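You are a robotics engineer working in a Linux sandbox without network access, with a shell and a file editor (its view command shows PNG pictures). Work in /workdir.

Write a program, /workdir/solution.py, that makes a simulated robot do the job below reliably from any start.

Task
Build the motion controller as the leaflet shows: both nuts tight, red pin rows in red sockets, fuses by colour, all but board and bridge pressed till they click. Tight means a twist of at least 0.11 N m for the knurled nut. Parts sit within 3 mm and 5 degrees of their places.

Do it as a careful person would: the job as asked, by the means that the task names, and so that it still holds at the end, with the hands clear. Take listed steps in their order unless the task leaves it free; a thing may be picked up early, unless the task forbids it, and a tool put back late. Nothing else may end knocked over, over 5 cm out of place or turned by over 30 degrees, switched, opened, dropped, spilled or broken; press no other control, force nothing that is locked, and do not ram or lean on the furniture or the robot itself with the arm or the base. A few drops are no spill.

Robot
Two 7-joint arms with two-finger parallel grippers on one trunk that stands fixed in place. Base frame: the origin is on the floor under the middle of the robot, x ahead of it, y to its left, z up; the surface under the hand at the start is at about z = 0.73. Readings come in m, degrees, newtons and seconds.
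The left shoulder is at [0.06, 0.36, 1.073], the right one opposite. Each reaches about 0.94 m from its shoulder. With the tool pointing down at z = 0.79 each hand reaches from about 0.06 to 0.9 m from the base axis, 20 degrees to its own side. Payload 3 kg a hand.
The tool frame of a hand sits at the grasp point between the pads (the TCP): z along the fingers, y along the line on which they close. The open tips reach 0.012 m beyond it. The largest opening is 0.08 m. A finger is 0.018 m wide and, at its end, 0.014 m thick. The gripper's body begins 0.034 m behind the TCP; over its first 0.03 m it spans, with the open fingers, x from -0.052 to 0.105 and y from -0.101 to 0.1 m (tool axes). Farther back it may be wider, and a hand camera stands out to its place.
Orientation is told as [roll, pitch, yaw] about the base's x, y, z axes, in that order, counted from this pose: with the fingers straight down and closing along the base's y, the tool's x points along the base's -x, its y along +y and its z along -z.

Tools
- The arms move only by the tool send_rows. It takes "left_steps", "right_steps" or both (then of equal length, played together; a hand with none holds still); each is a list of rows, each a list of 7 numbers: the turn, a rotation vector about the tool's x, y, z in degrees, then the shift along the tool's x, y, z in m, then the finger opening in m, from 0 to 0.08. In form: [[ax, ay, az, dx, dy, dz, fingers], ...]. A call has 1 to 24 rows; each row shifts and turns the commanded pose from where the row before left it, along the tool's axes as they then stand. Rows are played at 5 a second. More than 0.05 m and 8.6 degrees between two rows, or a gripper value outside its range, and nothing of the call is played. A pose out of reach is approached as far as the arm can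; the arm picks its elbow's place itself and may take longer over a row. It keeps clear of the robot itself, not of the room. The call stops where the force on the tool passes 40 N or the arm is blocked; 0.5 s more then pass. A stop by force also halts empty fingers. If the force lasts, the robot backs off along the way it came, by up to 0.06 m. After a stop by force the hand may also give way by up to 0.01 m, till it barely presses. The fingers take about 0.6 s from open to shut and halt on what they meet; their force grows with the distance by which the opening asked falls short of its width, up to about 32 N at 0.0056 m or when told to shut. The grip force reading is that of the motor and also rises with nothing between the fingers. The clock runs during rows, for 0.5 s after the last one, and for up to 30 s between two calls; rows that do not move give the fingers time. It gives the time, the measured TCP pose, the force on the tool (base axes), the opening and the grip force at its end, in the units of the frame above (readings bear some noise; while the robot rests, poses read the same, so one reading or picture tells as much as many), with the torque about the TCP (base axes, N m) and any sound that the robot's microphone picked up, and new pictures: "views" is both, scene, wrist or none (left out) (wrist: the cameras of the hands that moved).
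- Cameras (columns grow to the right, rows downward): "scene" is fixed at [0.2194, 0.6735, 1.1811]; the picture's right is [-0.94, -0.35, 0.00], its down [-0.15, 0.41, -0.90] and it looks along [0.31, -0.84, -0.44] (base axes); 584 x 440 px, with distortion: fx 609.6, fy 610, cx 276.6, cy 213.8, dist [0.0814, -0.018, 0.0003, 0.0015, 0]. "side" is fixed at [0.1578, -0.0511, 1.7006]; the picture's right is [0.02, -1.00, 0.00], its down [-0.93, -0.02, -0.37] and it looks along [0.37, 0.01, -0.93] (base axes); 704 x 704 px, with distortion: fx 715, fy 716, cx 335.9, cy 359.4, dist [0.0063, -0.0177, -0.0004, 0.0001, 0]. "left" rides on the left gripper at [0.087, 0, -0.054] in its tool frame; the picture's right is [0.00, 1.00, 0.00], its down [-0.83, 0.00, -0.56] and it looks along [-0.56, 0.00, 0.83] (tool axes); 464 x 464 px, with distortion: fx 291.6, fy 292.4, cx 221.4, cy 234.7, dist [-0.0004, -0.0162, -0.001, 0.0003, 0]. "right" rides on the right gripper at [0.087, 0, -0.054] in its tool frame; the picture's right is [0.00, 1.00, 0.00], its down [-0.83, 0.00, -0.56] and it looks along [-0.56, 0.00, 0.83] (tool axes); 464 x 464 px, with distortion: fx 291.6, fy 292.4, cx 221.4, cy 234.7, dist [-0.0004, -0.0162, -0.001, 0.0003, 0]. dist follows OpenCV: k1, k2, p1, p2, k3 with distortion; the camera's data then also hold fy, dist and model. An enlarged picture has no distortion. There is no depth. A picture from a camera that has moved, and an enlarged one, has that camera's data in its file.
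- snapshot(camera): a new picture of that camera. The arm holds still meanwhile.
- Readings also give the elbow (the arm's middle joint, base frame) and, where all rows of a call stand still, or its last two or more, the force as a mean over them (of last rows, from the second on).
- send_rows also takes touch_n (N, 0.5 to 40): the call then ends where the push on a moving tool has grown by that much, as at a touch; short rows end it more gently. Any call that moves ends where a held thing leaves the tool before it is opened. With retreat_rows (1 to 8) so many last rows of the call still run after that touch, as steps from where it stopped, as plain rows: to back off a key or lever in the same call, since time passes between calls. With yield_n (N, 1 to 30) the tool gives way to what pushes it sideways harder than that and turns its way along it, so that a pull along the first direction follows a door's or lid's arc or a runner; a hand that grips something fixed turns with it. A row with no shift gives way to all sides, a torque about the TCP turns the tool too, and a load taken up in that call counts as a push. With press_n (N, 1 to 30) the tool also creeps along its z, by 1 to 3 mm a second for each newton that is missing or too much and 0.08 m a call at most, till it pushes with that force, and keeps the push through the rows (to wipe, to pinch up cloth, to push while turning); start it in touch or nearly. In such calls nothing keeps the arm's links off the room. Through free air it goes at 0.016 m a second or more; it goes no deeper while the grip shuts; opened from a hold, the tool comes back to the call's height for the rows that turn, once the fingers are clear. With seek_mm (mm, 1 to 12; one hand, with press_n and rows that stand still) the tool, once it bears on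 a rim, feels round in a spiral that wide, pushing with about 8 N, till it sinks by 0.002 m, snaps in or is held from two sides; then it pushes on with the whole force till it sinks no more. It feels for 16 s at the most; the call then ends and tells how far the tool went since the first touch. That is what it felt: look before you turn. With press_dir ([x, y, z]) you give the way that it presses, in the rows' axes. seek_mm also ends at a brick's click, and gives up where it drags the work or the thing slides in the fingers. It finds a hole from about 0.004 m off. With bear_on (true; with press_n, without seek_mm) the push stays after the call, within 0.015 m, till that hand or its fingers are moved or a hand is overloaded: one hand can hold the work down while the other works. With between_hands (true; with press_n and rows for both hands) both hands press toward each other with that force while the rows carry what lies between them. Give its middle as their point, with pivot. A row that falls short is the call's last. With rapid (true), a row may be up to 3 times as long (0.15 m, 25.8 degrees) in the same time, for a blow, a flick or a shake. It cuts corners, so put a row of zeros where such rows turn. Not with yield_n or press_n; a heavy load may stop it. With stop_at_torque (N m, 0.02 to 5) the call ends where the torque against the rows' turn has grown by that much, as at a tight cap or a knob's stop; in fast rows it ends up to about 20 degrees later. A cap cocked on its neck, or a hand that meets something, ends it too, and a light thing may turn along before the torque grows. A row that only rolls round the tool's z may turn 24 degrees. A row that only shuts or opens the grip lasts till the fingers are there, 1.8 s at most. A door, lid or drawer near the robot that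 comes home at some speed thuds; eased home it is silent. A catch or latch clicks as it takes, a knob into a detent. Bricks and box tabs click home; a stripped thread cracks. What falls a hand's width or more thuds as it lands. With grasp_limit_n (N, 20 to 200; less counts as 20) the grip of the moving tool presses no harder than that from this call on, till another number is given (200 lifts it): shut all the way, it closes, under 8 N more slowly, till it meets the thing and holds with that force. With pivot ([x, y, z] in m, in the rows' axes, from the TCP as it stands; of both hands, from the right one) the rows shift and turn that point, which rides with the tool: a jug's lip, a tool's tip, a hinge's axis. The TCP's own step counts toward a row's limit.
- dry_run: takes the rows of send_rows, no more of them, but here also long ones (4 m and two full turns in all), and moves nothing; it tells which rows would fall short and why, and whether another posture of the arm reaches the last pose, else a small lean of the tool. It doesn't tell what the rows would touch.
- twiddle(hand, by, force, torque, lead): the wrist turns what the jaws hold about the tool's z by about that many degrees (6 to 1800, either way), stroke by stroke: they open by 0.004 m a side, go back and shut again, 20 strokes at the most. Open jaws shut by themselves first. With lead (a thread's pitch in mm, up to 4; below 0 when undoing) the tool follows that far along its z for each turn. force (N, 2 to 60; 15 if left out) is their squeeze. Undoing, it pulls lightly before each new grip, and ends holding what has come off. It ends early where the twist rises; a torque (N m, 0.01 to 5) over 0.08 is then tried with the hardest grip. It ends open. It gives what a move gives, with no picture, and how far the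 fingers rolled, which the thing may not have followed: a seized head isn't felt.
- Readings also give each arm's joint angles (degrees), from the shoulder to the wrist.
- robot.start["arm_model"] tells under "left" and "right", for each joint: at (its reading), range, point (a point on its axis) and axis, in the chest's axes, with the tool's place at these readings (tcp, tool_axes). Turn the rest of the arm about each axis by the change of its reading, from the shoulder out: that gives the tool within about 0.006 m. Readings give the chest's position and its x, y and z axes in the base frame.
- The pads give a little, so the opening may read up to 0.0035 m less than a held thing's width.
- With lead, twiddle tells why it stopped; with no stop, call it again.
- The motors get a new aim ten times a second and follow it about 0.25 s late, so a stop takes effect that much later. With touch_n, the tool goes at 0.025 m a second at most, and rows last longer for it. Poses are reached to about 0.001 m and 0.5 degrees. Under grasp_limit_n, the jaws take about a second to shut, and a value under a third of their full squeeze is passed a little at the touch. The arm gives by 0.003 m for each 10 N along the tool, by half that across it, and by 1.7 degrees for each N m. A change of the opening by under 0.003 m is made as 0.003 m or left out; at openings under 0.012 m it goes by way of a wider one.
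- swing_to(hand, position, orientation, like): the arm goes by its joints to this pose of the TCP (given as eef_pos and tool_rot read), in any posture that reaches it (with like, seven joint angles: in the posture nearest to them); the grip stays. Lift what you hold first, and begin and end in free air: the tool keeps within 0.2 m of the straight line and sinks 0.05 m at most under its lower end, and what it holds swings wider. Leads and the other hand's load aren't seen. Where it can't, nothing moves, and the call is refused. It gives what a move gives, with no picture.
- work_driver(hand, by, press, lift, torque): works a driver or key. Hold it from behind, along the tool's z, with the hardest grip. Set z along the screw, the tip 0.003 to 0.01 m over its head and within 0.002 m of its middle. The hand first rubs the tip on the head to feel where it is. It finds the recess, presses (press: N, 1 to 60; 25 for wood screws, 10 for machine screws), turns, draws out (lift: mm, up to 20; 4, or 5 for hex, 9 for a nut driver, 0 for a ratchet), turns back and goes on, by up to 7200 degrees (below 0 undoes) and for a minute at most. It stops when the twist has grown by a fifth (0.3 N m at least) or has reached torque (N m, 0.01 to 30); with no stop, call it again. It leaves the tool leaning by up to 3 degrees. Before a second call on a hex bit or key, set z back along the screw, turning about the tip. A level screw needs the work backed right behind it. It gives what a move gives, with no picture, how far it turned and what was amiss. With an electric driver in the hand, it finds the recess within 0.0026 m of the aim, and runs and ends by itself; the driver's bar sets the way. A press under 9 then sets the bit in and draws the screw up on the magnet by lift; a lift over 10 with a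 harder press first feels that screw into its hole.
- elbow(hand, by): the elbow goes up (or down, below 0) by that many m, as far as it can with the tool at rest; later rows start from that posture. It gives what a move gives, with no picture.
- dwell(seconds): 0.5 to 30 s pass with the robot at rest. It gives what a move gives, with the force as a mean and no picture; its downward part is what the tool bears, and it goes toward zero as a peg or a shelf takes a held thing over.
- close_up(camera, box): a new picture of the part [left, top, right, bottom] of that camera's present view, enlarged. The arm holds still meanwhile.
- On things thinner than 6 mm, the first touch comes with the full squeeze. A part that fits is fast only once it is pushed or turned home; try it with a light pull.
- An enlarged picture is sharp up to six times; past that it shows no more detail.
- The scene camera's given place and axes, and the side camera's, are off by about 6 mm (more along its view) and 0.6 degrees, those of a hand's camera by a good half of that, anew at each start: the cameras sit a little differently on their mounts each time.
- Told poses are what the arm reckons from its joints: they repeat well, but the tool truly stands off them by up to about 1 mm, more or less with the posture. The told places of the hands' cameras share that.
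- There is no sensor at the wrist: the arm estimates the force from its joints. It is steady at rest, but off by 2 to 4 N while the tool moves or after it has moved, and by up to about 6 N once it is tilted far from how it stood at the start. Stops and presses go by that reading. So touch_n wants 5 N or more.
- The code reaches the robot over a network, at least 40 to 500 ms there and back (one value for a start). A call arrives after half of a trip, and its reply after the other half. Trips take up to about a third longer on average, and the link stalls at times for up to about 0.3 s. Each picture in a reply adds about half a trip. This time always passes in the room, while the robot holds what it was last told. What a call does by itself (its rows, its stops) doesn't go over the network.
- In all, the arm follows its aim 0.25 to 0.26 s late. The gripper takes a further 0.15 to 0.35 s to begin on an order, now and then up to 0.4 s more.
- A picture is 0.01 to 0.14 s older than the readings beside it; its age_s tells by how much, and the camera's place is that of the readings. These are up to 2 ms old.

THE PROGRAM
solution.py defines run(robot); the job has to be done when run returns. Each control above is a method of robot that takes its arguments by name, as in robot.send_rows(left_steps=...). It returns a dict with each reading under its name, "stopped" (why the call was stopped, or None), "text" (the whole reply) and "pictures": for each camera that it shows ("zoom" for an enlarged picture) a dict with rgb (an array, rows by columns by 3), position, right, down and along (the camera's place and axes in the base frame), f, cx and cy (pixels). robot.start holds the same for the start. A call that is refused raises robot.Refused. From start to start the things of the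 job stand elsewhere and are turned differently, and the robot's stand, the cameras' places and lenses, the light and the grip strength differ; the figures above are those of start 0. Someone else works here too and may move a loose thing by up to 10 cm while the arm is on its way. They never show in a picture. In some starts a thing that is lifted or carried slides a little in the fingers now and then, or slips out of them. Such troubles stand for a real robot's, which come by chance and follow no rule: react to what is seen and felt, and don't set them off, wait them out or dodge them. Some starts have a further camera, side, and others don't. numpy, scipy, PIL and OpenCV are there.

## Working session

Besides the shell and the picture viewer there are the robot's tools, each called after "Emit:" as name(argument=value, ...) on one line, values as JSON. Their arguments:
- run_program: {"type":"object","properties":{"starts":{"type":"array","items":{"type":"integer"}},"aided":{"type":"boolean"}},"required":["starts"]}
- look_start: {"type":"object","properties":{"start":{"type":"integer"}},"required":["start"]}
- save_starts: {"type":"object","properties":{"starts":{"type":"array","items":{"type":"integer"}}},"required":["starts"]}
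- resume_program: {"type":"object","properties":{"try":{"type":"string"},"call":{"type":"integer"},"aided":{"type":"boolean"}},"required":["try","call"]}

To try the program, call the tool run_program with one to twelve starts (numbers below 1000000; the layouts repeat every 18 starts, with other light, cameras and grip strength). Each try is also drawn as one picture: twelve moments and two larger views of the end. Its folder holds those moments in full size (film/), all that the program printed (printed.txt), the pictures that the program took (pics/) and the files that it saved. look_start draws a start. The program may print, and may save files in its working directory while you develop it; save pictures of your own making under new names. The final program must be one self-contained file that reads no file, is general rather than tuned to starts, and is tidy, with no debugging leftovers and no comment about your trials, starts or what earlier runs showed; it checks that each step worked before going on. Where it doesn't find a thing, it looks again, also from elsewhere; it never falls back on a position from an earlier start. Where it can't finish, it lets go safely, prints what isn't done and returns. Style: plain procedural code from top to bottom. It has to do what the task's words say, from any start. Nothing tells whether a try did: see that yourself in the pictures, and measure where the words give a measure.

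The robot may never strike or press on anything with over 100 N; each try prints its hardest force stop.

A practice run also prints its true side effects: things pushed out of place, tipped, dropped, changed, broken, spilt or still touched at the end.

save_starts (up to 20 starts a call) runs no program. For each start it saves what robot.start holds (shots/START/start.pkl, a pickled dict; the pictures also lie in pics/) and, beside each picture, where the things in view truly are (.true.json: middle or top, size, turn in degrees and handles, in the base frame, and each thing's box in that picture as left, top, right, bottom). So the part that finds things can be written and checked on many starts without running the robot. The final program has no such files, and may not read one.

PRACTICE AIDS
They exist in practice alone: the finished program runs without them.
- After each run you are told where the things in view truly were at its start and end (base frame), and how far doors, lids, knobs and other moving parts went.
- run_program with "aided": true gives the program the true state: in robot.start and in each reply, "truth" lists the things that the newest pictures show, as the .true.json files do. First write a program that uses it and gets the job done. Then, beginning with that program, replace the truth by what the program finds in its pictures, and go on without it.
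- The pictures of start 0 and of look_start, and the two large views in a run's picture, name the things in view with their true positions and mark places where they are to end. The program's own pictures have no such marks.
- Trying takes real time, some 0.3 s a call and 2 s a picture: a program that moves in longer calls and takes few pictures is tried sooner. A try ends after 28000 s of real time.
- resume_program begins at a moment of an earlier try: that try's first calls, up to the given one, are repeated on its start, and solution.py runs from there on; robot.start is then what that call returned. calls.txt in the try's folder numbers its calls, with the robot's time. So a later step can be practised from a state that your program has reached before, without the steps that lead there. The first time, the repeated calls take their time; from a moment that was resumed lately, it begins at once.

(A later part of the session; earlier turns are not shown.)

View /workdir/v/a.jpg

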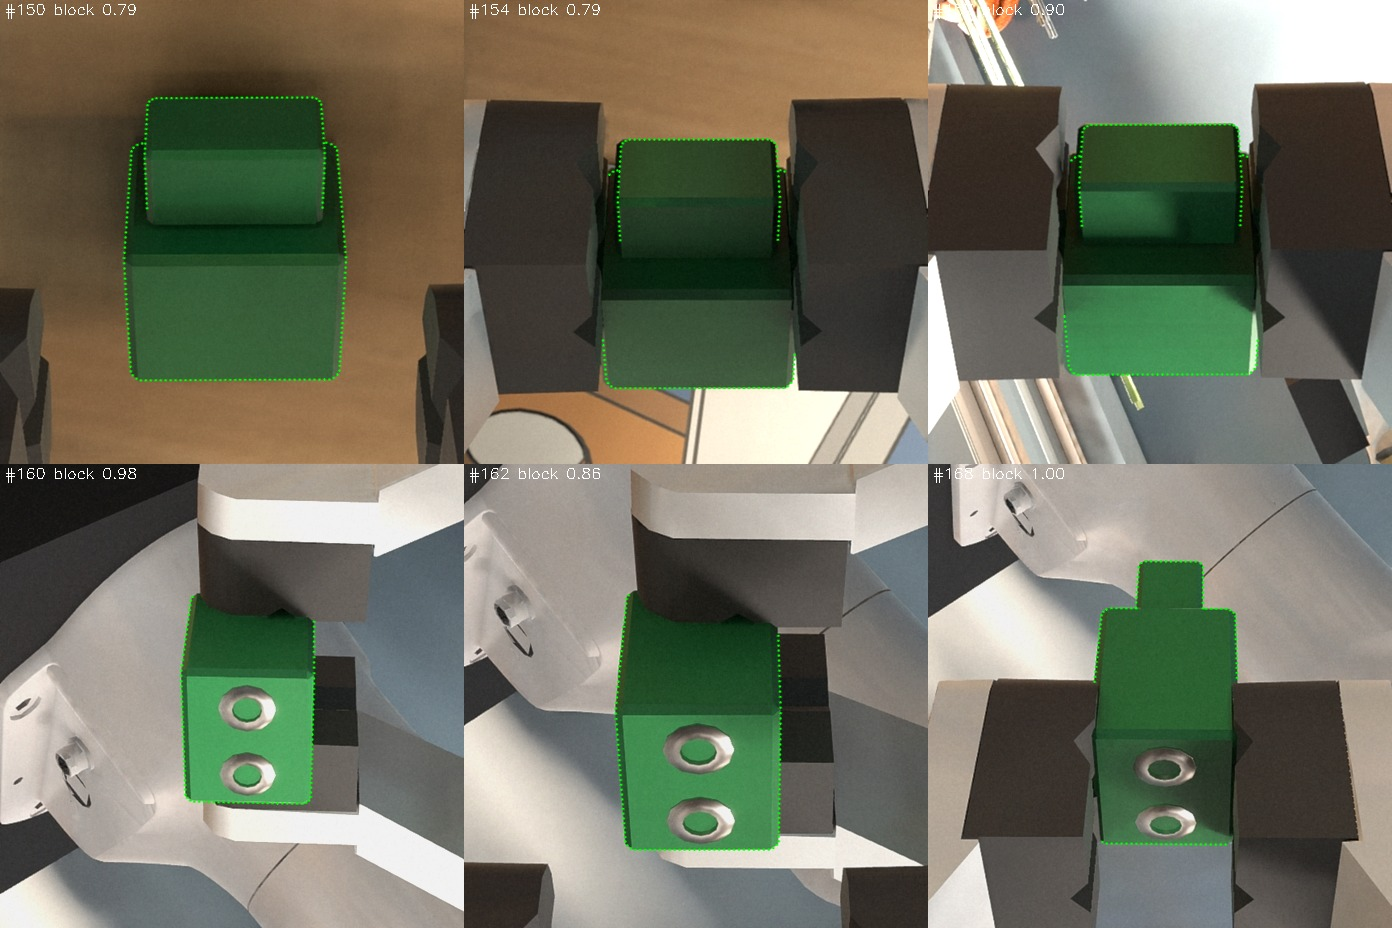

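```bash
cd /workdir && ls && wc -l src/*.py && cat src/a_head.py src/b_arm.py
```

```text
build.py
cal0.py
cal1.py
cal2.py
dat.py
data0.pkl
ed.py
he0.npy
lg.py
lib.py
lib0.py
mock0.py
mont.py
ortho0.py
pics
room0.py
runs
s_all.py
s_drv.py
s_fin.py
s_psu.py
shape.py
shots
solution.py
src
start0
survey.pkl
sv.py
t1.py
t2.py
t3.py
t4.py
t5.py
t6.py
t7.py
t8.py
t9.py
t_arm.py
truth.py
v
x1.py
x2.py
x3.py
xdev.py
xf.py
   90 src/a_head.py
  164 src/b_arm.py
  288 src/c_model.py
  104 src/d_parts.py
  221 src/e_motion.py
   87 src/f_look.py
  202 src/g_survey.py
  270 src/h_plan.py
  113 src/i_measure.py
  138 src/j_handle.py
 1677 total
"""Builds the motion controller from the leaflet with two arms.

The hand cameras are calibrated on the fingers and on the vent holes of the power supply. Every
part is found by colour and measured by fitting a model of its edges to enlarged pictures. Parts
that lie on their side are stood up by passing them from one hand to the other. Each move is
checked against a model of the room, and each step is checked before the next one begins.

Poses are 4 x 4 matrices in metres; the sizes of parts are written in millimetres.
"""
import itertools

import cv2
import numpy as np
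from scipy import ndimage
from scipy.spatial import ConvexHull
from scipy.spatial.transform import Rotation

MM = 0.001
SIGNS = np.array(list(itertools.product((-1, 1), repeat=3)))
HANDS = ("right", "left")
OTHER = {"left": "right", "right": "left"}

# What the program knows at present: the robot, its last readings, the room and the things in it.
state = {}
arms = {"right": {}, "left": {}}
things = []


class Trouble(Exception):
    """A step did not work."""


# ---------------------------------------------------------------------------------------------
# Poses
# ---------------------------------------------------------------------------------------------

def pose(position=(0, 0, 0), rotation=None):
    result = np.eye(4)
    result[:3, 3] = position
    if rotation is not None:
        result[:3, :3] = rotation
    return result


def shift(x=0.0, y=0.0, z=0.0):
    return pose((x, y, z))


def turn(axis, degrees):
    return pose(rotation=Rotation.from_euler(axis, degrees, degrees=True).as_matrix())


def from_vector(vector):
    """The pose of a shift (m) and a rotation vector (radians)."""
    return pose(vector[:3], Rotation.from_rotvec(vector[3:]).as_matrix())


def to_vector(matrix):
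    return np.r_[matrix[:3, 3], Rotation.from_matrix(matrix[:3, :3]).as_rotvec()]


def inverse(matrix):
    return pose(-matrix[:3, :3].T @ matrix[:3, 3], matrix[:3, :3].T)


def moved(matrix, points):
    return np.asarray(points, float) @ matrix[:3, :3].T + matrix[:3, 3]


def raised(matrix, height):
    return shift(z=height) @ matrix


def apart(first, second):
    """The distance (m) and the angle (degrees) between two poses."""
    step = to_vector(inverse(first) @ second)
    return np.linalg.norm(step[:3]), np.degrees(np.linalg.norm(step[3:]))


def unit(vector):
    return vector / (np.linalg.norm(vector, axis=-1, keepdims=True) + 1e-12)


FINGERS_DOWN = turn("y", 180)


def hand_pose(position, yaw=0.0, pitch=0.0):
    return pose(position) @ turn("z", yaw) @ turn("y", pitch) @ FINGERS_DOWN


# ---------------------------------------------------------------------------------------------
# The shape and the reach of the arms
# ---------------------------------------------------------------------------------------------

# The right arm's links (offset, length, twist) and the mapping from their angles to the joints'
# readings. The left arm is its mirror image.
LINKS = ((0, 0, 0), (0, 0, -90), (0, 0.316, 90), (0.0825, 0, 90), (-0.0825, 0.384, -90), (0, 0, 90),
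         (0.088, 0, 90))
LINK_FRAMES = [turn("x", twist) @ shift(offset, 0, length) for offset, length, twist in LINKS]
TOOL_ON_WRIST = shift(z=0.207) @ turn("z", 135)
JOINT_SIGN = np.array([1, 1, 1, -1, 1, -1, 1])
JOINT_ZERO = np.array([0, 0, 0, 0, 0, 180, -45])
SHOULDER = np.array([0.06, -0.36, 1.073])
MIRROR = {"right": np.eye(4), "left": np.diag([1.0, -1, 1, 1])}
JOINT_LOW = np.array([-150, -90, -150, -165, -152, 12, -152])
JOINT_HIGH = np.array([150, 90, 150, -34, 152, 200, 152])


def lump(low, high, radius=0.0):
    """A box with rounded edges, given in mm, as one row: middle, axes, half sizes, radius."""
    low, high = np.array(low) * MM, np.array(high) * MM
    return np.r_[(low + high) / 2, np.eye(3).ravel(), np.abs(high - low) / 2, radius * MM][None]


def placed(matrix, lumps):
    """The lumps at one pose, or at each of a stack of poses."""
    rotation = matrix[..., None, :3, :3]
    middle = (rotation @ lumps[:, :3, None])[..., 0] + matrix[..., None, :3, 3]
    axes = rotation @ lumps[:, 3:12].reshape(-1, 3, 3)
    sizes = np.broadcast_to(lumps[:, 12:], middle.shape[:-1] + (4,))
    return np.concatenate([middle, axes.reshape(middle.shape[:-1] + (9,)), sizes], -1)


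def corners_of(lumps):
    return (lumps[:, None, :3] + (SIGNS * (lumps[:, None, 12:15] + lumps[:, None, 15:]))
            @ lumps[:, 3:12].reshape(-1, 3, 3).transpose(0, 2, 1)).reshape(-1, 3)


def clearance(lumps, others, limit=0.05):
    """How far a set of lumps, or each of a stack of sets, at least stays from the others."""
    flat = lumps.reshape(-1, 16)
    result = np.full(len(flat), limit)
    axes = others[:, 3:12].reshape(-1, 3, 3)
    local = np.abs((flat[:, :3] @ axes).transpose(1, 0, 2) - np.einsum("ni,nij->nj", others[:, :3], axes))
    rough = np.linalg.norm(np.maximum(local - others[:, 12:15], 0), axis=2) - others[:, 15]
    rough -= (np.linalg.norm(flat[:, 12:15], axis=1) + flat[:, 15])[:, None]
    rows, columns = np.nonzero(rough < limit)
    for begin in range(0, len(rows), 20000):
        i, j = rows[begin:begin + 20000], columns[begin:begin + 20000]
        a, b = flat[i], others[j]
        axes_a = a[:, 3:12].reshape(-1, 3, 3)
        relative = axes_a.transpose(0, 2, 1) @ axes[j]
        between = np.einsum("ni,nij->nj", b[:, :3] - a[:, :3], axes_a)
        own, theirs = np.broadcast_to(np.eye(3), relative.shape), relative.transpose(0, 2, 1)
        near_a = np.clip(between, -a[:, 12:15], a[:, 12:15])
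        towards = np.clip(np.einsum("ni,nij->nj", near_a - between, relative), -b[:, 12:15], b[:, 12:15])
        near_b = between + np.einsum("nij,nj->ni", relative, towards)
        nearest = near_b - np.clip(near_b, -a[:, 12:15], a[:, 12:15])
        crossed = np.cross(own[:, :, None], theirs[:, None]).reshape(-1, 9, 3)
        ways = np.concatenate([own, theirs, crossed, nearest[:, None]], 1)
        length = np.linalg.norm(ways, axis=2)
        span = (np.abs(ways @ between[:, :, None]) - np.abs(ways) @ a[:, 12:15, None]
                - np.abs(ways @ relative) @ b[:, 12:15, None])[..., 0]
        gap = np.where(length > 1e-5, span / np.maximum(length, 1e-5), -1).max(1) - a[:, 15] - b[:, 15]
        np.minimum.at(result, i, np.maximum(gap, rough[i, j]))
    return result.reshape(lumps.shape[:-1]).min(-1)


ARM_LUMPS = ((0, lump((0, 0, -300), (0, 0, -60), 75)), (0, lump((0, -75, 0), (0, 75, 0), 60)),
             (2, lump((0, 0, -250), (0, 0, -70), 62)), (3, lump((0, 0, -58), (0, 0, 58), 57)),
             (4, lump((0, 0, -320), (0, 0, -220), 60)), (4, lump((-10, 50, -200), (10, 80, -140), 32)),
             (4, lump((-10, 80, -140), (10, 95, -30), 28)), (4, lump((0, 0, 0), (0, 80, 0), 54)),
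             (5, lump((10, -5, 0), (88, 32, 0), 50)), (6, lump((0, 0, 10), (0, 0, 70), 46)),
             (6, placed(turn("z", 45), lump((40, -14, 76), (68, 14, 86), 18))))
PALM = np.vstack([lump((-15, -94, -50), (15, 94, -40), 6), lump((-14, -93, -98), (14, 93, -55), 10),
                  lump((-52, -17, -82), (-28, 17, -44)), lump((40, -7, -85), (85, 7, -62)),
                  placed(shift(0.089, 0, -0.062) @ turn("y", -34), lump((-13, -13, -13), (13, 13, 13)))])
FINGER = np.vstack([lump((-9, 0, -7), (9, 15, 12)), lump((-10, 8, -20), (10, 22, -7)),
                    lump((-11, 10, -35), (11, 26, -20))])


def finger_lumps(opening):
    one = placed(shift(y=opening / 2), FINGER)
    return np.vstack([one, placed(turn("z", 180), one)])


def hand_lumps(opening):
    return np.vstack([finger_lumps(opening), PALM])


def spins(radians):
    """A stack of turns about z."""
    result = np.zeros(np.shape(radians) + (4, 4)) + np.eye(4)
    result[..., 0, 0] = result[..., 1, 1] = np.cos(radians)
    result[..., 1, 0] = np.sin(radians)
    result[..., 0, 1] = -result[..., 1, 0]
    return result


def link_poses(hand, angles):
    """The pose of each link, for link angles in degrees (one posture or a stack)."""
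    frame, frames = MIRROR[hand] @ pose(SHOULDER), []
    for index, link in enumerate(LINK_FRAMES):
        frame = frame @ link @ spins(np.radians(angles[..., index]))
        frames.append(frame)
    return frames


def tool_pose(hand, angles):
    return link_poses(hand, angles)[6] @ TOOL_ON_WRIST @ MIRROR[hand]


def arm_lumps(hand, angles, on_tool):
    frames = link_poses(hand, angles)
    return np.concatenate([placed(frames[link], lumps) for link, lumps in ARM_LUMPS]
                          + [placed(frames[6] @ TOOL_ON_WRIST @ MIRROR[hand], on_tool)], -2)


def solve_links(wrist, q7):
    """For each angle of the last joint, the four postures of the right arm that give the wrist's pose."""
    sixth = wrist @ spins(-q7) @ inverse(LINK_FRAMES[6])
    back = np.einsum("nji,nj->ni", sixth[:, :3, :3], SHOULDER - sixth[:, :3, 3])
    upper, fore = np.hypot(0.316, 0.0825), np.hypot(0.384, 0.0825)
    found = []
    with np.errstate(invalid="ignore"):
        q4 = np.arccos((upper ** 2 + fore ** 2 - (back ** 2).sum(1)) / (2 * upper * fore))
        q4 += np.arctan2(0.316, 0.0825) + np.arctan2(0.384, 0.0825) - 2 * np.pi
        across = 0.0825 - 0.0825 * np.cos(q4) - 0.316 * np.sin(q4)
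        lean = np.arcsin((0.0825 * np.sin(q4) - 0.316 * np.cos(q4) - 0.384) / np.hypot(back[:, 0], back[:, 1]))
        for angle in (lean, np.pi - lean):
            q6 = angle - np.arctan2(back[:, 1], back[:, 0])
            q5 = np.arctan2(0, across) - np.arctan2(-back[:, 2], np.cos(q6) * back[:, 0] - np.sin(q6) * back[:, 1])
            third = sixth
            for q, link in ((q6, 5), (q5, 4), (q4, 3)):
                third = third @ spins(-q) @ inverse(LINK_FRAMES[link])
            q2 = np.arccos(np.clip(third[:, 2, 2], -1, 1))
            q1, q3 = np.arctan2(third[:, 1, 2], third[:, 0, 2]), np.arctan2(third[:, 2, 1], -third[:, 2, 0])
            found += [(q1, q2, q3, q4, q5, q6, q7), (q1 + np.pi, -q2, q3 + np.pi, q4, q5, q6, q7)]
        return (np.degrees(found).transpose(0, 2, 1) - JOINT_LOW) % 360 + JOINT_LOW


def all_postures(hand, tool):
    """Postures that reach the tool's pose, a few degrees apart."""
    wrist = MIRROR[hand] @ tool @ MIRROR[hand] @ inverse(TOOL_ON_WRIST)
    q7 = np.radians(np.linspace(JOINT_LOW[6], JOINT_HIGH[6], 150))
    found = solve_links(wrist, q7)
    for _ in range(2):
        allowed = (found <= JOINT_HIGH).all(2)
        if not allowed.any():
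            break
        jump = np.nan_to_num(np.abs((np.diff(found, axis=1) + 180) % 360 - 180).max(2), nan=12)
        length = np.r_[0, np.cumsum((jump * (allowed[:, 1:] | allowed[:, :-1])).max(0) + 0.01)]
        q7 = np.interp(np.arange(0, length[-1], 4.0), length, q7)
        found = solve_links(wrist, q7)
    return found[(found <= JOINT_HIGH).all(2)]


def strain(angles):
    """How awkward postures are: twisted links, a stretched arm and joints near their ends."""
    room = np.minimum(angles - JOINT_LOW, JOINT_HIGH - angles)
    return (((angles / (110, 150, 55, np.inf, 90, np.inf, 170)) ** 2).sum(-1)
            + (np.maximum(1 - room / 20, 0) ** 2).sum(-1))
```

```bash
cd /workdir && cat src/c_model.py src/d_parts.py
```

```text
# ---------------------------------------------------------------------------------------------
# Models made of convex pieces, and what a camera sees of them
# ---------------------------------------------------------------------------------------------

COLOURS = ("wood", "purple", "red", "blue", "navy", "yellow", "green", "orange", "brass", "grey", "black", "any")
ANY = COLOURS.index("any")
WOOD = np.array([160.0, 128, 92])
# Hue and its spread, least and most saturation, least brightness; in glare the colours are paler.
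HUES = (("wood", 31, 9.5, 0.31, 0.53, 34), ("purple", 275, 32, 0.25, 2, 20), ("red", 353, 21, 0.4, 2, 24),
        ("blue", 217, 24, 0.42, 2, 24), ("navy", 230, 38, 0.16, 2, 20), ("yellow", 50, 12, 0.62, 2, 50),
        ("green", 125, 52, 0.28, 2, 16), ("orange", 23, 11, 0.56, 2, 45), ("brass", 45, 21, 0.52, 2, 24),
        ("brass", 53, 13, 0.22, 2, 40), ("purple", 300, 38, 0.14, 2, 170), ("blue", 225, 28, 0.17, 2, 170),
        ("green", 115, 42, 0.14, 2, 170), ("red", 358, 16, 0.25, 2, 170))


def cuboid(colour, x, y, bottom, top, width, depth, bevel=0.0):
    half = np.array([width, depth, top - bottom]) / 2
    corners = SIGNS * half if not bevel else np.vstack([SIGNS * (half - bevel * (1 - axis)) for axis in np.eye(3)])
    return colour, corners + (x, y, (bottom + top) / 2)


def plate(colour, bottom, top, width, depth, radius):
    angles = np.radians(np.arange(0, 91, 22.5))
    arc = np.c_[np.cos(angles), np.sin(angles)] * radius + (width / 2 - radius, depth / 2 - radius)
    return colour, np.vstack([np.c_[arc * sign[:2], np.full(len(arc), top if sign[2] > 0 else bottom)]
                              for sign in SIGNS])


def turned(colour, x, y, profile, sides=20):
    """A round piece from its (height, radius) pairs."""
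    angles = np.arange(sides) * 2 * np.pi / sides
    return colour, np.vstack([np.c_[x + radius * np.cos(angles), y + radius * np.sin(angles), 0 * angles + height]
                              for height, radius in profile])


def spot(colour, x, y, height, radius):
    """A round mark or the mouth of a hole in a level face."""
    return turned(colour, x, y, ((height - 0.1, radius), (height + 0.02, radius)), 24)


def make_model(pieces):
    corners, planes, edges, faces, owner = [], [], [], [], []
    for index, (_, points) in enumerate(pieces):
        hull = ConvexHull(points)
        same = np.abs(hull.equations[:, None] - hull.equations).max(2) < 1e-6
        face = same.argmax(1)
        first = sum(map(len, corners))
        for one, (triangle, neighbours) in enumerate(zip(hull.simplices, hull.neighbors)):
            for side, two in enumerate(neighbours):
                if face[one] < face[two]:
                    edges.append(np.delete(triangle, side) + first)
                    faces.append(hull.equations[[one, two], :3])
                    owner.append(index)
        corners.append(points * MM)
        planes.append(hull.equations[np.unique(face)] * (1, 1, 1, MM))
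    return dict(corners=np.vstack(corners), planes=planes, edges=np.array(edges), faces=np.array(faces),
                owner=np.array(owner), colour=np.array([COLOURS.index(colour) for colour, _ in pieces]),
                low=np.array([points.min(0) for points in corners]),
                high=np.array([points.max(0) for points in corners]))


def middle_of(model):
    return (model["low"].min(0) + model["high"].max(0)) / 2


def project(picture, points):
    local = moved(inverse(picture["pose"]), points)
    return local[..., :2] / np.maximum(local[..., 2:], 1e-4) * picture["f"] + picture["centre"]


def rays(picture, pixels):
    """Directions in the base frame, of length 1 along the camera's axis."""
    flat = (np.asarray(pixels, float) - picture["centre"]) / picture["f"]
    return np.concatenate([flat, np.ones(flat.shape[:-1] + (1,))], -1) @ picture["pose"][:3, :3].T


def on_level(picture, pixels, height):
    ways, eye = rays(picture, pixels), picture["pose"][:3, 3]
    return eye + ways * (height - eye[2]) / np.minimum(ways[..., 2:], -1e-3)


def cast(picture, pixels, scene):
    """For each pixel: the depth, the entry of the scene [(model, pose)], its piece and the colour met."""
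    ways = rays(picture, pixels)
    depth = np.full(len(ways), np.inf)
    entry, piece, colour = np.full((3, len(ways)), -1)
    for number, (model, place) in enumerate(scene):
        ends = np.where(SIGNS[None] < 0, model["low"][:, None], model["high"][:, None])
        outline = project(picture, moved(place, ends))
        low, high = outline.min(1), outline.max(1)
        covered = np.nonzero(((pixels >= low.min(0)) & (pixels <= high.max(0))).all(1))[0]
        if not len(covered):
            continue
        eye, local = moved(inverse(place), picture["pose"][:3, 3]), ways[covered] @ place[:3, :3]
        u, v = pixels[covered].T
        for index, planes in enumerate(model["planes"]):
            near = np.nonzero((u >= low[index, 0]) & (u <= high[index, 0])
                              & (v >= low[index, 1]) & (v <= high[index, 1]))[0]
            if not len(near):
                continue
            slope = planes[:, :3] @ local[near].T + 1e-15
            reach = -(planes[:, :3] @ eye + planes[:, 3])[:, None] / slope
            enter = np.where(slope < 0, reach, -np.inf).max(0)
            hit = (enter > 0) & (enter < np.where(slope > 0, reach, np.inf).min(0)) & (enter < depth[covered[near]])
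            rows = covered[near[hit]]
            depth[rows], entry[rows], piece[rows], colour[rows] = enter[hit], number, index, model["colour"][index]
    return depth, entry, piece, colour


def visible_edges(picture, model, place, others, spacing):
    """Points on those edges of the model that the picture should show, about spacing pixels apart."""
    ends = moved(place, model["corners"])[model["edges"]]
    facing = np.einsum("eki,ei->ek", model["faces"] @ place[:3, :3].T, picture["pose"][:3, 3] - ends[:, 0]) > 0
    crease = facing.all(1) & ((model["faces"][:, 0] * model["faces"][:, 1]).sum(1) < 0.5)
    ahead = (moved(inverse(picture["pose"]), ends)[..., 2] > 0.02).all(1)
    span = np.diff(project(picture, ends), axis=1)[:, 0]
    count = np.round(np.linalg.norm(span, axis=1) / spacing + 0.25).astype(int)
    count = np.minimum(count, 400) * (((facing.sum(1) == 1) | crease) & ahead)
    edge = np.repeat(np.arange(len(ends)), count)
    share = (np.arange(len(edge)) - np.repeat(np.cumsum(count) - count, count) + 0.5) / count[edge]
    points = ends[edge, 0] + share[:, None] * (ends[edge, 1] - ends[edge, 0])
    pixels = project(picture, points)
    keep = ((pixels > 6) & (pixels < picture["size"] - 7)).all(1)
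    edge, share, points, pixels = edge[keep], share[keep], points[keep], pixels[keep]
    normal = unit(span[edge])[:, ::-1] * (1, -1)
    met = cast(picture, np.vstack([pixels - normal, pixels + normal]), [(model, place)] + others)
    depth, entry, piece, colour = (values.reshape(2, -1) for values in met)
    own = (entry == 0) & (piece == model["owner"][edge])
    outer, column = own[0].astype(int), np.arange(len(edge))
    inside, outside = model["colour"][model["owner"][edge]], colour[outer, column]
    behind = depth[outer, column] - moved(inverse(picture["pose"]), points)[:, 2]
    contour = (own.sum(0) == 1) & (behind > -0.5 * MM) & ((inside != outside) | (behind > 2 * MM))
    keep = contour | (own.all(0) & crease[edge])
    return {key: values[keep] for key, values in dict(
        points=moved(inverse(place), points), normal=normal * (2 * outer - 1)[:, None], inside=inside,
        outside=outside, edge=edge, share=share).items()}


def within(values, low, high, soft):
    return np.clip(np.minimum(values - low, high - values) / (2 * soft) + 0.5, 0, 1)


def colour_shares(rgb):
    """For each colour, how well each pixel of a white-balanced picture fits it, from 0 to 255."""
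    hue, saturation, value = cv2.split(cv2.cvtColor(cv2.GaussianBlur(rgb, (0, 0), 0.7), cv2.COLOR_RGB2HSV))
    shares = {}
    for name, middle, spread, palest, deepest, darkest in HUES:
        share = (within((hue - middle + 180) % 360 - 180, -spread, spread, 1.5 + spread / 6)
                 * within(saturation, palest, deepest, 0.04) * within(value, darkest, 999, darkest / 4))
        shares[name] = np.maximum(shares.get(name, 0), share)
    dull = within(saturation, -1, 0.31, 0.04)
    shares["grey"] = dull * within(value, 52, 999, 10)
    shares["black"] = np.maximum(within(value, -99, 30, 6), dull * within(value, -99, 95, 15))
    shares["any"] = 0.5 + 0 * hue
    return np.array([np.uint8(255 * shares[name]) for name in COLOURS])


def develop(shot, place, gains):
    """A picture ready for measuring, taken by a camera at this place."""
    rgb = shot["rgb"].astype(np.float32) * np.float32(gains)
    return dict(pose=place, f=shot["f"], centre=np.array([shot["cx"], shot["cy"]]), size=len(rgb),
                smooth=np.int16(cv2.GaussianBlur(np.sqrt(rgb + 8) * 1000, (0, 0), 0.9)), shares=colour_shares(rgb),
                open=np.ones(rgb.shape[:2], np.uint8))


def wood_gains(rgb):
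    """The gains that give the table top its usual colour."""
    pixels = cv2.blur(rgb.astype(np.float32), (5, 5))[::3, ::3].reshape(-1, 3) + 1
    tint = np.log(pixels[:, ::2] / pixels[:, 1:2])
    middle = np.log(WOOD[::2] / WOOD[1])
    for spread in (0.2, 0.12, 0.08, 0.08):
        wood = (np.linalg.norm(tint - middle, axis=1) < spread) & (pixels[:, 1] > 35) & (pixels[:, 0] < 250)
        if wood.sum() < 200:
            return np.ones(3)
        middle = np.median(tint[wood], 0)
    return WOOD / (np.exp([middle[0], 0, middle[1]]) * np.percentile(pixels[wood, 1], 65))


def evidence(picture, colour, low, high, step=1):
    """How much each cell between low and high speaks for the colour rather than for bare table."""
    field = np.zeros((high - low)[::-1], np.float32)
    first, last = np.clip([low, high], 0, picture["size"] // step)
    if (last > first).all():
        part = np.s_[first[1] * step:last[1] * step, first[0] * step:last[0] * step]
        share, wood = (picture["shares"][index][part] / np.float32(255) for index in (colour, 0))
        value = share * (1 - wood) - (1 - share) * (0.3 + 0.7 * wood) if colour else 2 * (wood - 1)
        (left, top), (right, bottom) = first - low, last - low
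        field[top:bottom, left:right] = cv2.resize(value * picture["open"][part], (int(right - left), int(bottom - top)),
                                                   interpolation=cv2.INTER_AREA)
    return field


def best_matches(picture, model, candidates, radius, others=(), normal=(0, 0, 1), detail=36, rim=0.0):
    """Slides each candidate pose in its plane to where the colours fit best: (area, share, pose), best first.

    With a rim, bare table is expected that far round the outline.
    """
    eye = picture["pose"][:3, 3]
    scale = picture["f"] / max(moved(inverse(picture["pose"]) @ candidates[0], middle_of(model))[2], 0.03)
    step = max(1, int(round(np.linalg.norm(model["high"].max(0) - model["low"].min(0)) * scale / detail)))
    reach, rim = int(radius * scale / step) + 1, int(np.ceil(rim * scale / step))
    outlines = np.array([project(picture, moved(place, model["corners"])) for place in candidates])
    outlines = np.clip(outlines, -picture["size"], 2 * picture["size"]) / step
    lows, highs = np.int64(np.floor(outlines.min(1))) - rim, np.int64(np.ceil(outlines.max(1))) + 1 + rim
    fields = {colour: evidence(picture, colour, lows.min(0) - reach, highs.max(0) + reach, step)
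              for colour in {0, *model["colour"]} - {ANY}}
    offsets = np.stack(np.meshgrid(*[np.arange(-reach, reach + 1)] * 2), -1).reshape(-1, 2)
    found = []
    for place, low, high in zip(candidates, lows, highs):
        cells = np.stack(np.meshgrid(np.arange(low[0], high[0]), np.arange(low[1], high[1])), -1)
        _, entry, _, colour = cast(picture, (cells.reshape(-1, 2) + 0.5) * step - 0.5, [(model, place), *others])
        entry, colour = entry.reshape(cells.shape[:2]), colour.reshape(cells.shape[:2])
        around = cv2.dilate(np.uint8(entry == 0), np.ones((2 * rim + 1, 2 * rim + 1), np.uint8)) & (entry < 0)
        colour = np.where((entry == 0) & (colour != ANY), colour, around - 1.0)
        (left, top), (right, bottom) = low - lows.min(0), high - lows.min(0) + 2 * reach
        total = np.zeros(len(offsets))
        for index in np.unique(colour[colour >= 0]):
            total += cv2.matchTemplate(fields[index][top:bottom, left:right], np.float32(colour == index),
                                       cv2.TM_CCORR).ravel()
        best = (total - 1e-3 * (offsets ** 2).sum(1)).argmax()
        middle = moved(place, middle_of(model))
        way = rays(picture, project(picture, middle) + offsets[best] * step)
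        slid = eye + way * np.dot(middle - eye, normal) / np.dot(way, normal)
        found.append((total[best] * (step / scale) ** 2, total[best] / max((colour > 0).sum(), 1),
                      pose(slid - middle) @ place))
    return sorted(found, key=lambda match: -match[0])


def find_edges(picture, pixels, edges, window):
    """How far off each edge lies in the picture, along its normal, and how sure that is."""
    steps = np.arange(-np.ceil(window) - 3, np.ceil(window) + 3.1, 0.5)
    normal = edges["normal"]
    at = pixels[:, None] + steps[:, None] * normal[:, None]
    values = sum(cv2.remap(picture["smooth"], np.float32(at + aside * (normal[:, ::-1] * (1, -1))[:, None]), None,
                           cv2.INTER_LINEAR, borderMode=cv2.BORDER_REPLICATE) / 150 for aside in (-1.3, 0, 1.3))
    slope = np.linalg.norm(values[:, 6:-4] - values[:, 4:-6], axis=2)
    u, v = np.clip(np.rint(at).astype(int), 0, picture["size"] - 1).transpose(2, 0, 1)
    own = picture["shares"][edges["inside"][:, None], v, u] / 255
    inner, outer = (own[:, :-12] + own[:, 2:-10]) / 2, (own[:, 12:] + own[:, 10:-2]) / 2
    same = (edges["inside"] == edges["outside"])[:, None]
    colours = (0.25 + 0.75 * inner) * (1 - 0.6 * np.where(same, 1 - outer, outer))
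    before, top, after = slope[:, :-2], slope[:, 1:-1], slope[:, 2:]
    sure = ((top >= before) & (top > after)) * np.clip((top - 2) / 8, 0, None) ** 0.5 * colours
    best = np.arange(len(sure)), (sure * np.exp(-0.7 * (steps[6:-6] / window) ** 2)).argmax(1)
    bend = np.maximum(2 * top - before - after, 1e-6)
    return steps[6:-6][best[1]] + 0.25 * np.clip((after - before) / bend, -1, 1)[best], np.minimum(sure[best], 1)


def fit_pose(pictures, model, place, slack, others=(), axes=None, windows=(6, 4, 2.5, 1.5), expected=None):
    """Refines a pose on the edges in the pictures; gives it and the share of the edges that were found.

    slack is how far the pose may stray from the expected one along (mm) and about (degrees) the axes.
    """
    axes = np.eye(3) if axes is None else axes
    expected = place if expected is None else expected
    stiffness = 1 / (np.array(slack) * np.repeat((MM, np.pi / 180), 3)) ** 2
    middle, share = middle_of(model), 0.0
    for window in windows:
        slopes, offsets, weights = [], [], []
        centre = moved(place, middle)
        for picture in pictures:
            size = np.linalg.norm(np.ptp(project(picture, moved(place, model["corners"])), axis=0))
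            edges = visible_edges(picture, model, place, list(others), np.clip(size / 70, 2, 5))
            if len(edges["points"]) < 8:
                continue
            points = moved(place, edges["points"])
            pixels = project(picture, points)
            offset, weight = find_edges(picture, pixels, edges, window)
            along = np.stack([((project(picture, points + 1e-5 * axis) - pixels) * edges["normal"]).sum(1) / 1e-5
                              for axis in axes.T], 1)
            slopes.append(np.c_[along, np.cross((points - centre) @ axes, along)])
            offsets.append(offset)
            weights.append(weight)
        if not slopes:
            return place, 0.0
        slopes, offsets, weights = np.vstack(slopes), np.concatenate(offsets), np.concatenate(weights)
        strayed = np.r_[(centre - moved(expected, middle)) @ axes,
                        to_vector(place @ inverse(expected))[3:] @ axes]
        step = np.zeros(6)
        for tolerance in (1.0, 0.7, 0.5, 0.35, 0.3, 0.3):
            trust = 0.25 * weights / (1 + ((offsets - slopes @ step) / (window * tolerance)) ** 2)
            step = np.linalg.solve(slopes.T @ (slopes * trust[:, None]) + np.diag(stiffness),
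                                   slopes.T @ (trust * offsets) - stiffness * strayed)
        place = pose(centre) @ from_vector(np.r_[axes @ step[:3], axes @ step[3:]]) @ pose(-centre) @ place
        share = np.mean((np.abs(offsets - slopes @ step) < 1) & (weights > 0.15))
    return place, share


# ---------------------------------------------------------------------------------------------
# The parts. Seen from the front of the finished controller, x is to the right, y to the back and
# z up; a part's origin lies in the face on which it is seated.
# ---------------------------------------------------------------------------------------------

STUDS = ((-81, -4), (81, -4))
POST_PINS = ((-99, 30), (99, 30))
DRIVER_SOCKETS = [(x, 31) for x in range(-60, 61, 24)]
FUSE_SOCKETS = {"red": (-50, -4), "blue": (-26, -4), "yellow": (30, -4)}
BLOCK_SOCKETS = ((-56, -39), (-29, -39), (-2, -39))
RADIO_SOCKET = (44, -37)


def module(colour, row, pins):
    """A small circuit board on a red and a black row of pins."""
    length = pins * 2.54 + 0.05
    pieces = [cuboid(colour, 0, 0, 2.5, 4.1, 2 * row + 3, length, 0.24)]
    for x, shade in ((-row, "red"), (row, "black")):
        pieces += [cuboid(shade, x, 0, 0, 2.5, 2.8, length, 0.22), cuboid(shade, x, 0, 4.1, 5.1, 2.8, length, 0.22)]
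        pieces += [turned("brass", x, 2.54 * (pin - pins / 2 + 0.5), ((-6, 0.42), (0, 0.42)), 4)
                   for pin in range(pins)]
    return pieces


def socket_pair(x, y, row, length):
    return [cuboid("red", x - row, y, 1.6, 10.1, 5.5, length), cuboid("black", x + row, y, 1.6, 10.1, 5.5, length)]


def finger_pair(opening):
    def tip(inner, outer):
        return np.array([(side * x, y, z) for side in (-1, 1) for y in (inner, outer)
                         for x, z in ((8.25, -6.2), (8.25, 9.5), (6.3, 11.5))])

    shank = np.array([(side * x, y, z) for side in (-1, 1)
                      for x, y, z in ((9, 8.2, -6.2), (9, 15.7, -6.2), (10.4, 17.5, -22.5),
                                      (10.4, 25.3, -22.5))])
    return make_model([(colour, (points + (0, opening / MM / 2, 0)) * (1, side, 1)) for side in (-1, 1)
                       for colour, points in (("black", tip(0, 9.9)), ("any", tip(9.9, 14.9)), ("any", shank))])


VENTS = [turned("black", x, y, ((-0.1, 2), (0.02, 2)), 8) for x in range(-60, 61, 8) for y in range(-32, 33, 8)]
SHAPES = {
    "power supply": [cuboid("grey", 0, 0, -32, 0, 214.2, 113.7, 0.8), cuboid("black", 65, -60, -24, -12, 64, 7)]
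    + [turned("brass", x, y, ((0, 5.5), (8, 5.5)), 6) for x in (-81, 81) for y in (-44, -4, 43)]
    + [turned("any", x, y, ((8, 2), (18.3, 2), (20, 1)), 12) for x, y in STUDS]
    + [turned("any", 81, 43, ((8, 1.9), (13.5, 1.9), (16.5, 0.6)), 12)]
    + [turned("any", x, y, ((0, 3), (10.3, 3), (12.3, 1.7)), 12) for x, y in POST_PINS] + VENTS,
    "board": [plate("navy", 0, 1.6, 180, 104, 4), cuboid("any", 2.5, -3, 1.6, 23.5, 18.9, 15.9),
              cuboid("black", 56, -3, 1.6, 2.9, 14, 14)]
    + [spot("any", x, y, 1.6, 2.55) for x, y in STUDS + ((81, 43),)]
    + sum((socket_pair(x, y, 6.35, 22.8) for x, y in DRIVER_SOCKETS), socket_pair(*RADIO_SOCKET, 10.2, 17.6))
    + [cuboid(colour, x, y, 1.6, 10.6, 20.6, 7) for colour, (x, y) in FUSE_SOCKETS.items()]
    + [cuboid("green", x, y, 1.6, 11.1, 18.3, 11.3) for x, y in BLOCK_SOCKETS],
    "bridge": [plate("orange", 0, 7, 214, 48.2, 5), spot("any", 0, 0, 7, 18)]
    + [piece for side in (-1, 1) for piece in (
        cuboid("orange", side * 22.75, 0, 7, 13, 1.6, 47.1), cuboid("orange", 0, side * 22.75, 7, 13, 43.9, 1.6),
        spot("any", side * 48, 0, 7, 13), spot("any", side * 99, 0, 7, 3.6))],
    "rack": [plate("black", 0, 2.5, 132, 28, 4)] + [cuboid("black", x, 0, 2.5, 10, 21, 7) for x in (-49, 0, 49)],
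    "fan": [plate("black", 0, 20, 40, 40, 3.2), spot("grey", 0, 0, 20, 8)],
    "driver": module("purple", 6.35, 8) + [cuboid("purple", 0, 0, 4.1, 6.5, 9.6, 14.85, 0.24)]
    + [cuboid("purple", x, 0, 6.5, 17.5, 1.3, 14.85, 0.24) for x in (-4.15, -1.38, 1.38, 4.15)],
    "radio": module("black", 10.2, 6) + [cuboid("grey", 0, 0, 4.1, 10.4, 15.3, 12.9, 0.2)],
    "block": [cuboid("green", 0, 0, 0, 15, 17, 13, 0.64), cuboid("green", 0, 0, -8, 0, 13.55, 6.7, 0.5)],
    "nut": [turned("brass", 0, 0, ((4, 8.9), (14, 8.9))), turned("brass", 0, 0, ((0, 6.4), (4, 6.4))),
            spot("any", 0, 0, 14, 3.25), spot("any", 0, 0, 0.08, 3.25)],
    "post": [turned("grey", 0, 0, ((0, 7.2), (49, 7.2))), turned("grey", 0, 0, ((49, 3), (57.5, 3), (59.3, 1.9)))],
    **{colour + " fuse": [cuboid(colour, 0, 0, 0, 11, 18.4, 4.65, 0.3), cuboid(colour, 0, 0, 11, 13, 19.15, 5.5, 0.3)]
       + [cuboid("grey", x, 0, -6.5, 0, 5.1, 0.7) for x in (-4.7, 4.7)] for colour in FUSE_SOCKETS},
}
MODELS = {kind: make_model(pieces) for kind, pieces in SHAPES.items()}
LARGE = ("power supply", "board", "bridge", "rack", "controller")


def bulk(kind):
    """The room that a part takes up: its pieces if it is large, else one box."""
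    low, high = MODELS[kind]["low"] / MM, MODELS[kind]["high"] / MM
    if kind in ("nut", "post"):
        radius = high[0, 0]
        return np.vstack([placed(turn("z", angle), lump((-radius, -radius / 2.4, 0), (radius, radius / 2.4, high[0, 2])))
                          for angle in (0, 45, 90, 135)] + [lump(low[-1], high[-1])])
    if kind in LARGE:
        return np.vstack([lump(one, two) for one, two in zip(low, high) if two[2] - one[2] > 0.5])
    return lump(low.min(0), high.max(0))


BULK = {kind: bulk(kind) for kind in MODELS}
# How many there are of each kind and the colour by which it is found, in the order of the search.
KINDS = {"board": (1, "navy"), "power supply": (1, "grey"), "bridge": (1, "orange"),
         "driver": (6, "purple"), "block": (3, "green"), "red fuse": (1, "red"), "blue fuse": (1, "blue"),
         "yellow fuse": (1, "yellow"), "rack": (1, "black"), "fan": (1, "black"), "nut": (2, "brass"),
         "post": (2, "grey"), "radio": (1, "grey")}
FUSES = [colour + " fuse" for colour in FUSE_SOCKETS]
# The turn about its z after which a part is the same again, and how it lies when loose.
SYMMETRY = {"nut": 15, "post": 15, "fan": 90, "bridge": 180, "rack": 180, **dict.fromkeys(FUSES, 180)}
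LYING = {"driver": turn("y", 103) @ turn("z", 180), "block": turn("x", 90), **dict.fromkeys(FUSES, turn("x", 88))}
# The steps of the leaflet, in their order: the part, what it is seated on, and where.
STEPS = ([("board", "power supply", (0, 0, 8))] + [("nut", "power supply", (x, y, 9.6)) for x, y in STUDS]
         + [("driver", "board", (x, y, 10.1)) for x, y in DRIVER_SOCKETS]
         + [(colour + " fuse", "board", (x, y, 10.6)) for colour, (x, y) in FUSE_SOCKETS.items()]
         + [("block", "board", (x, y, 11.1)) for x, y in BLOCK_SOCKETS] + [("radio", "board", (*RADIO_SOCKET, 10.1))]
         + [("post", "power supply", (x, y, 0)) for x, y in POST_PINS]
         + [("bridge", "power supply", (0, 30, 49)), ("fan", "bridge", (0, 0, 7))])
```

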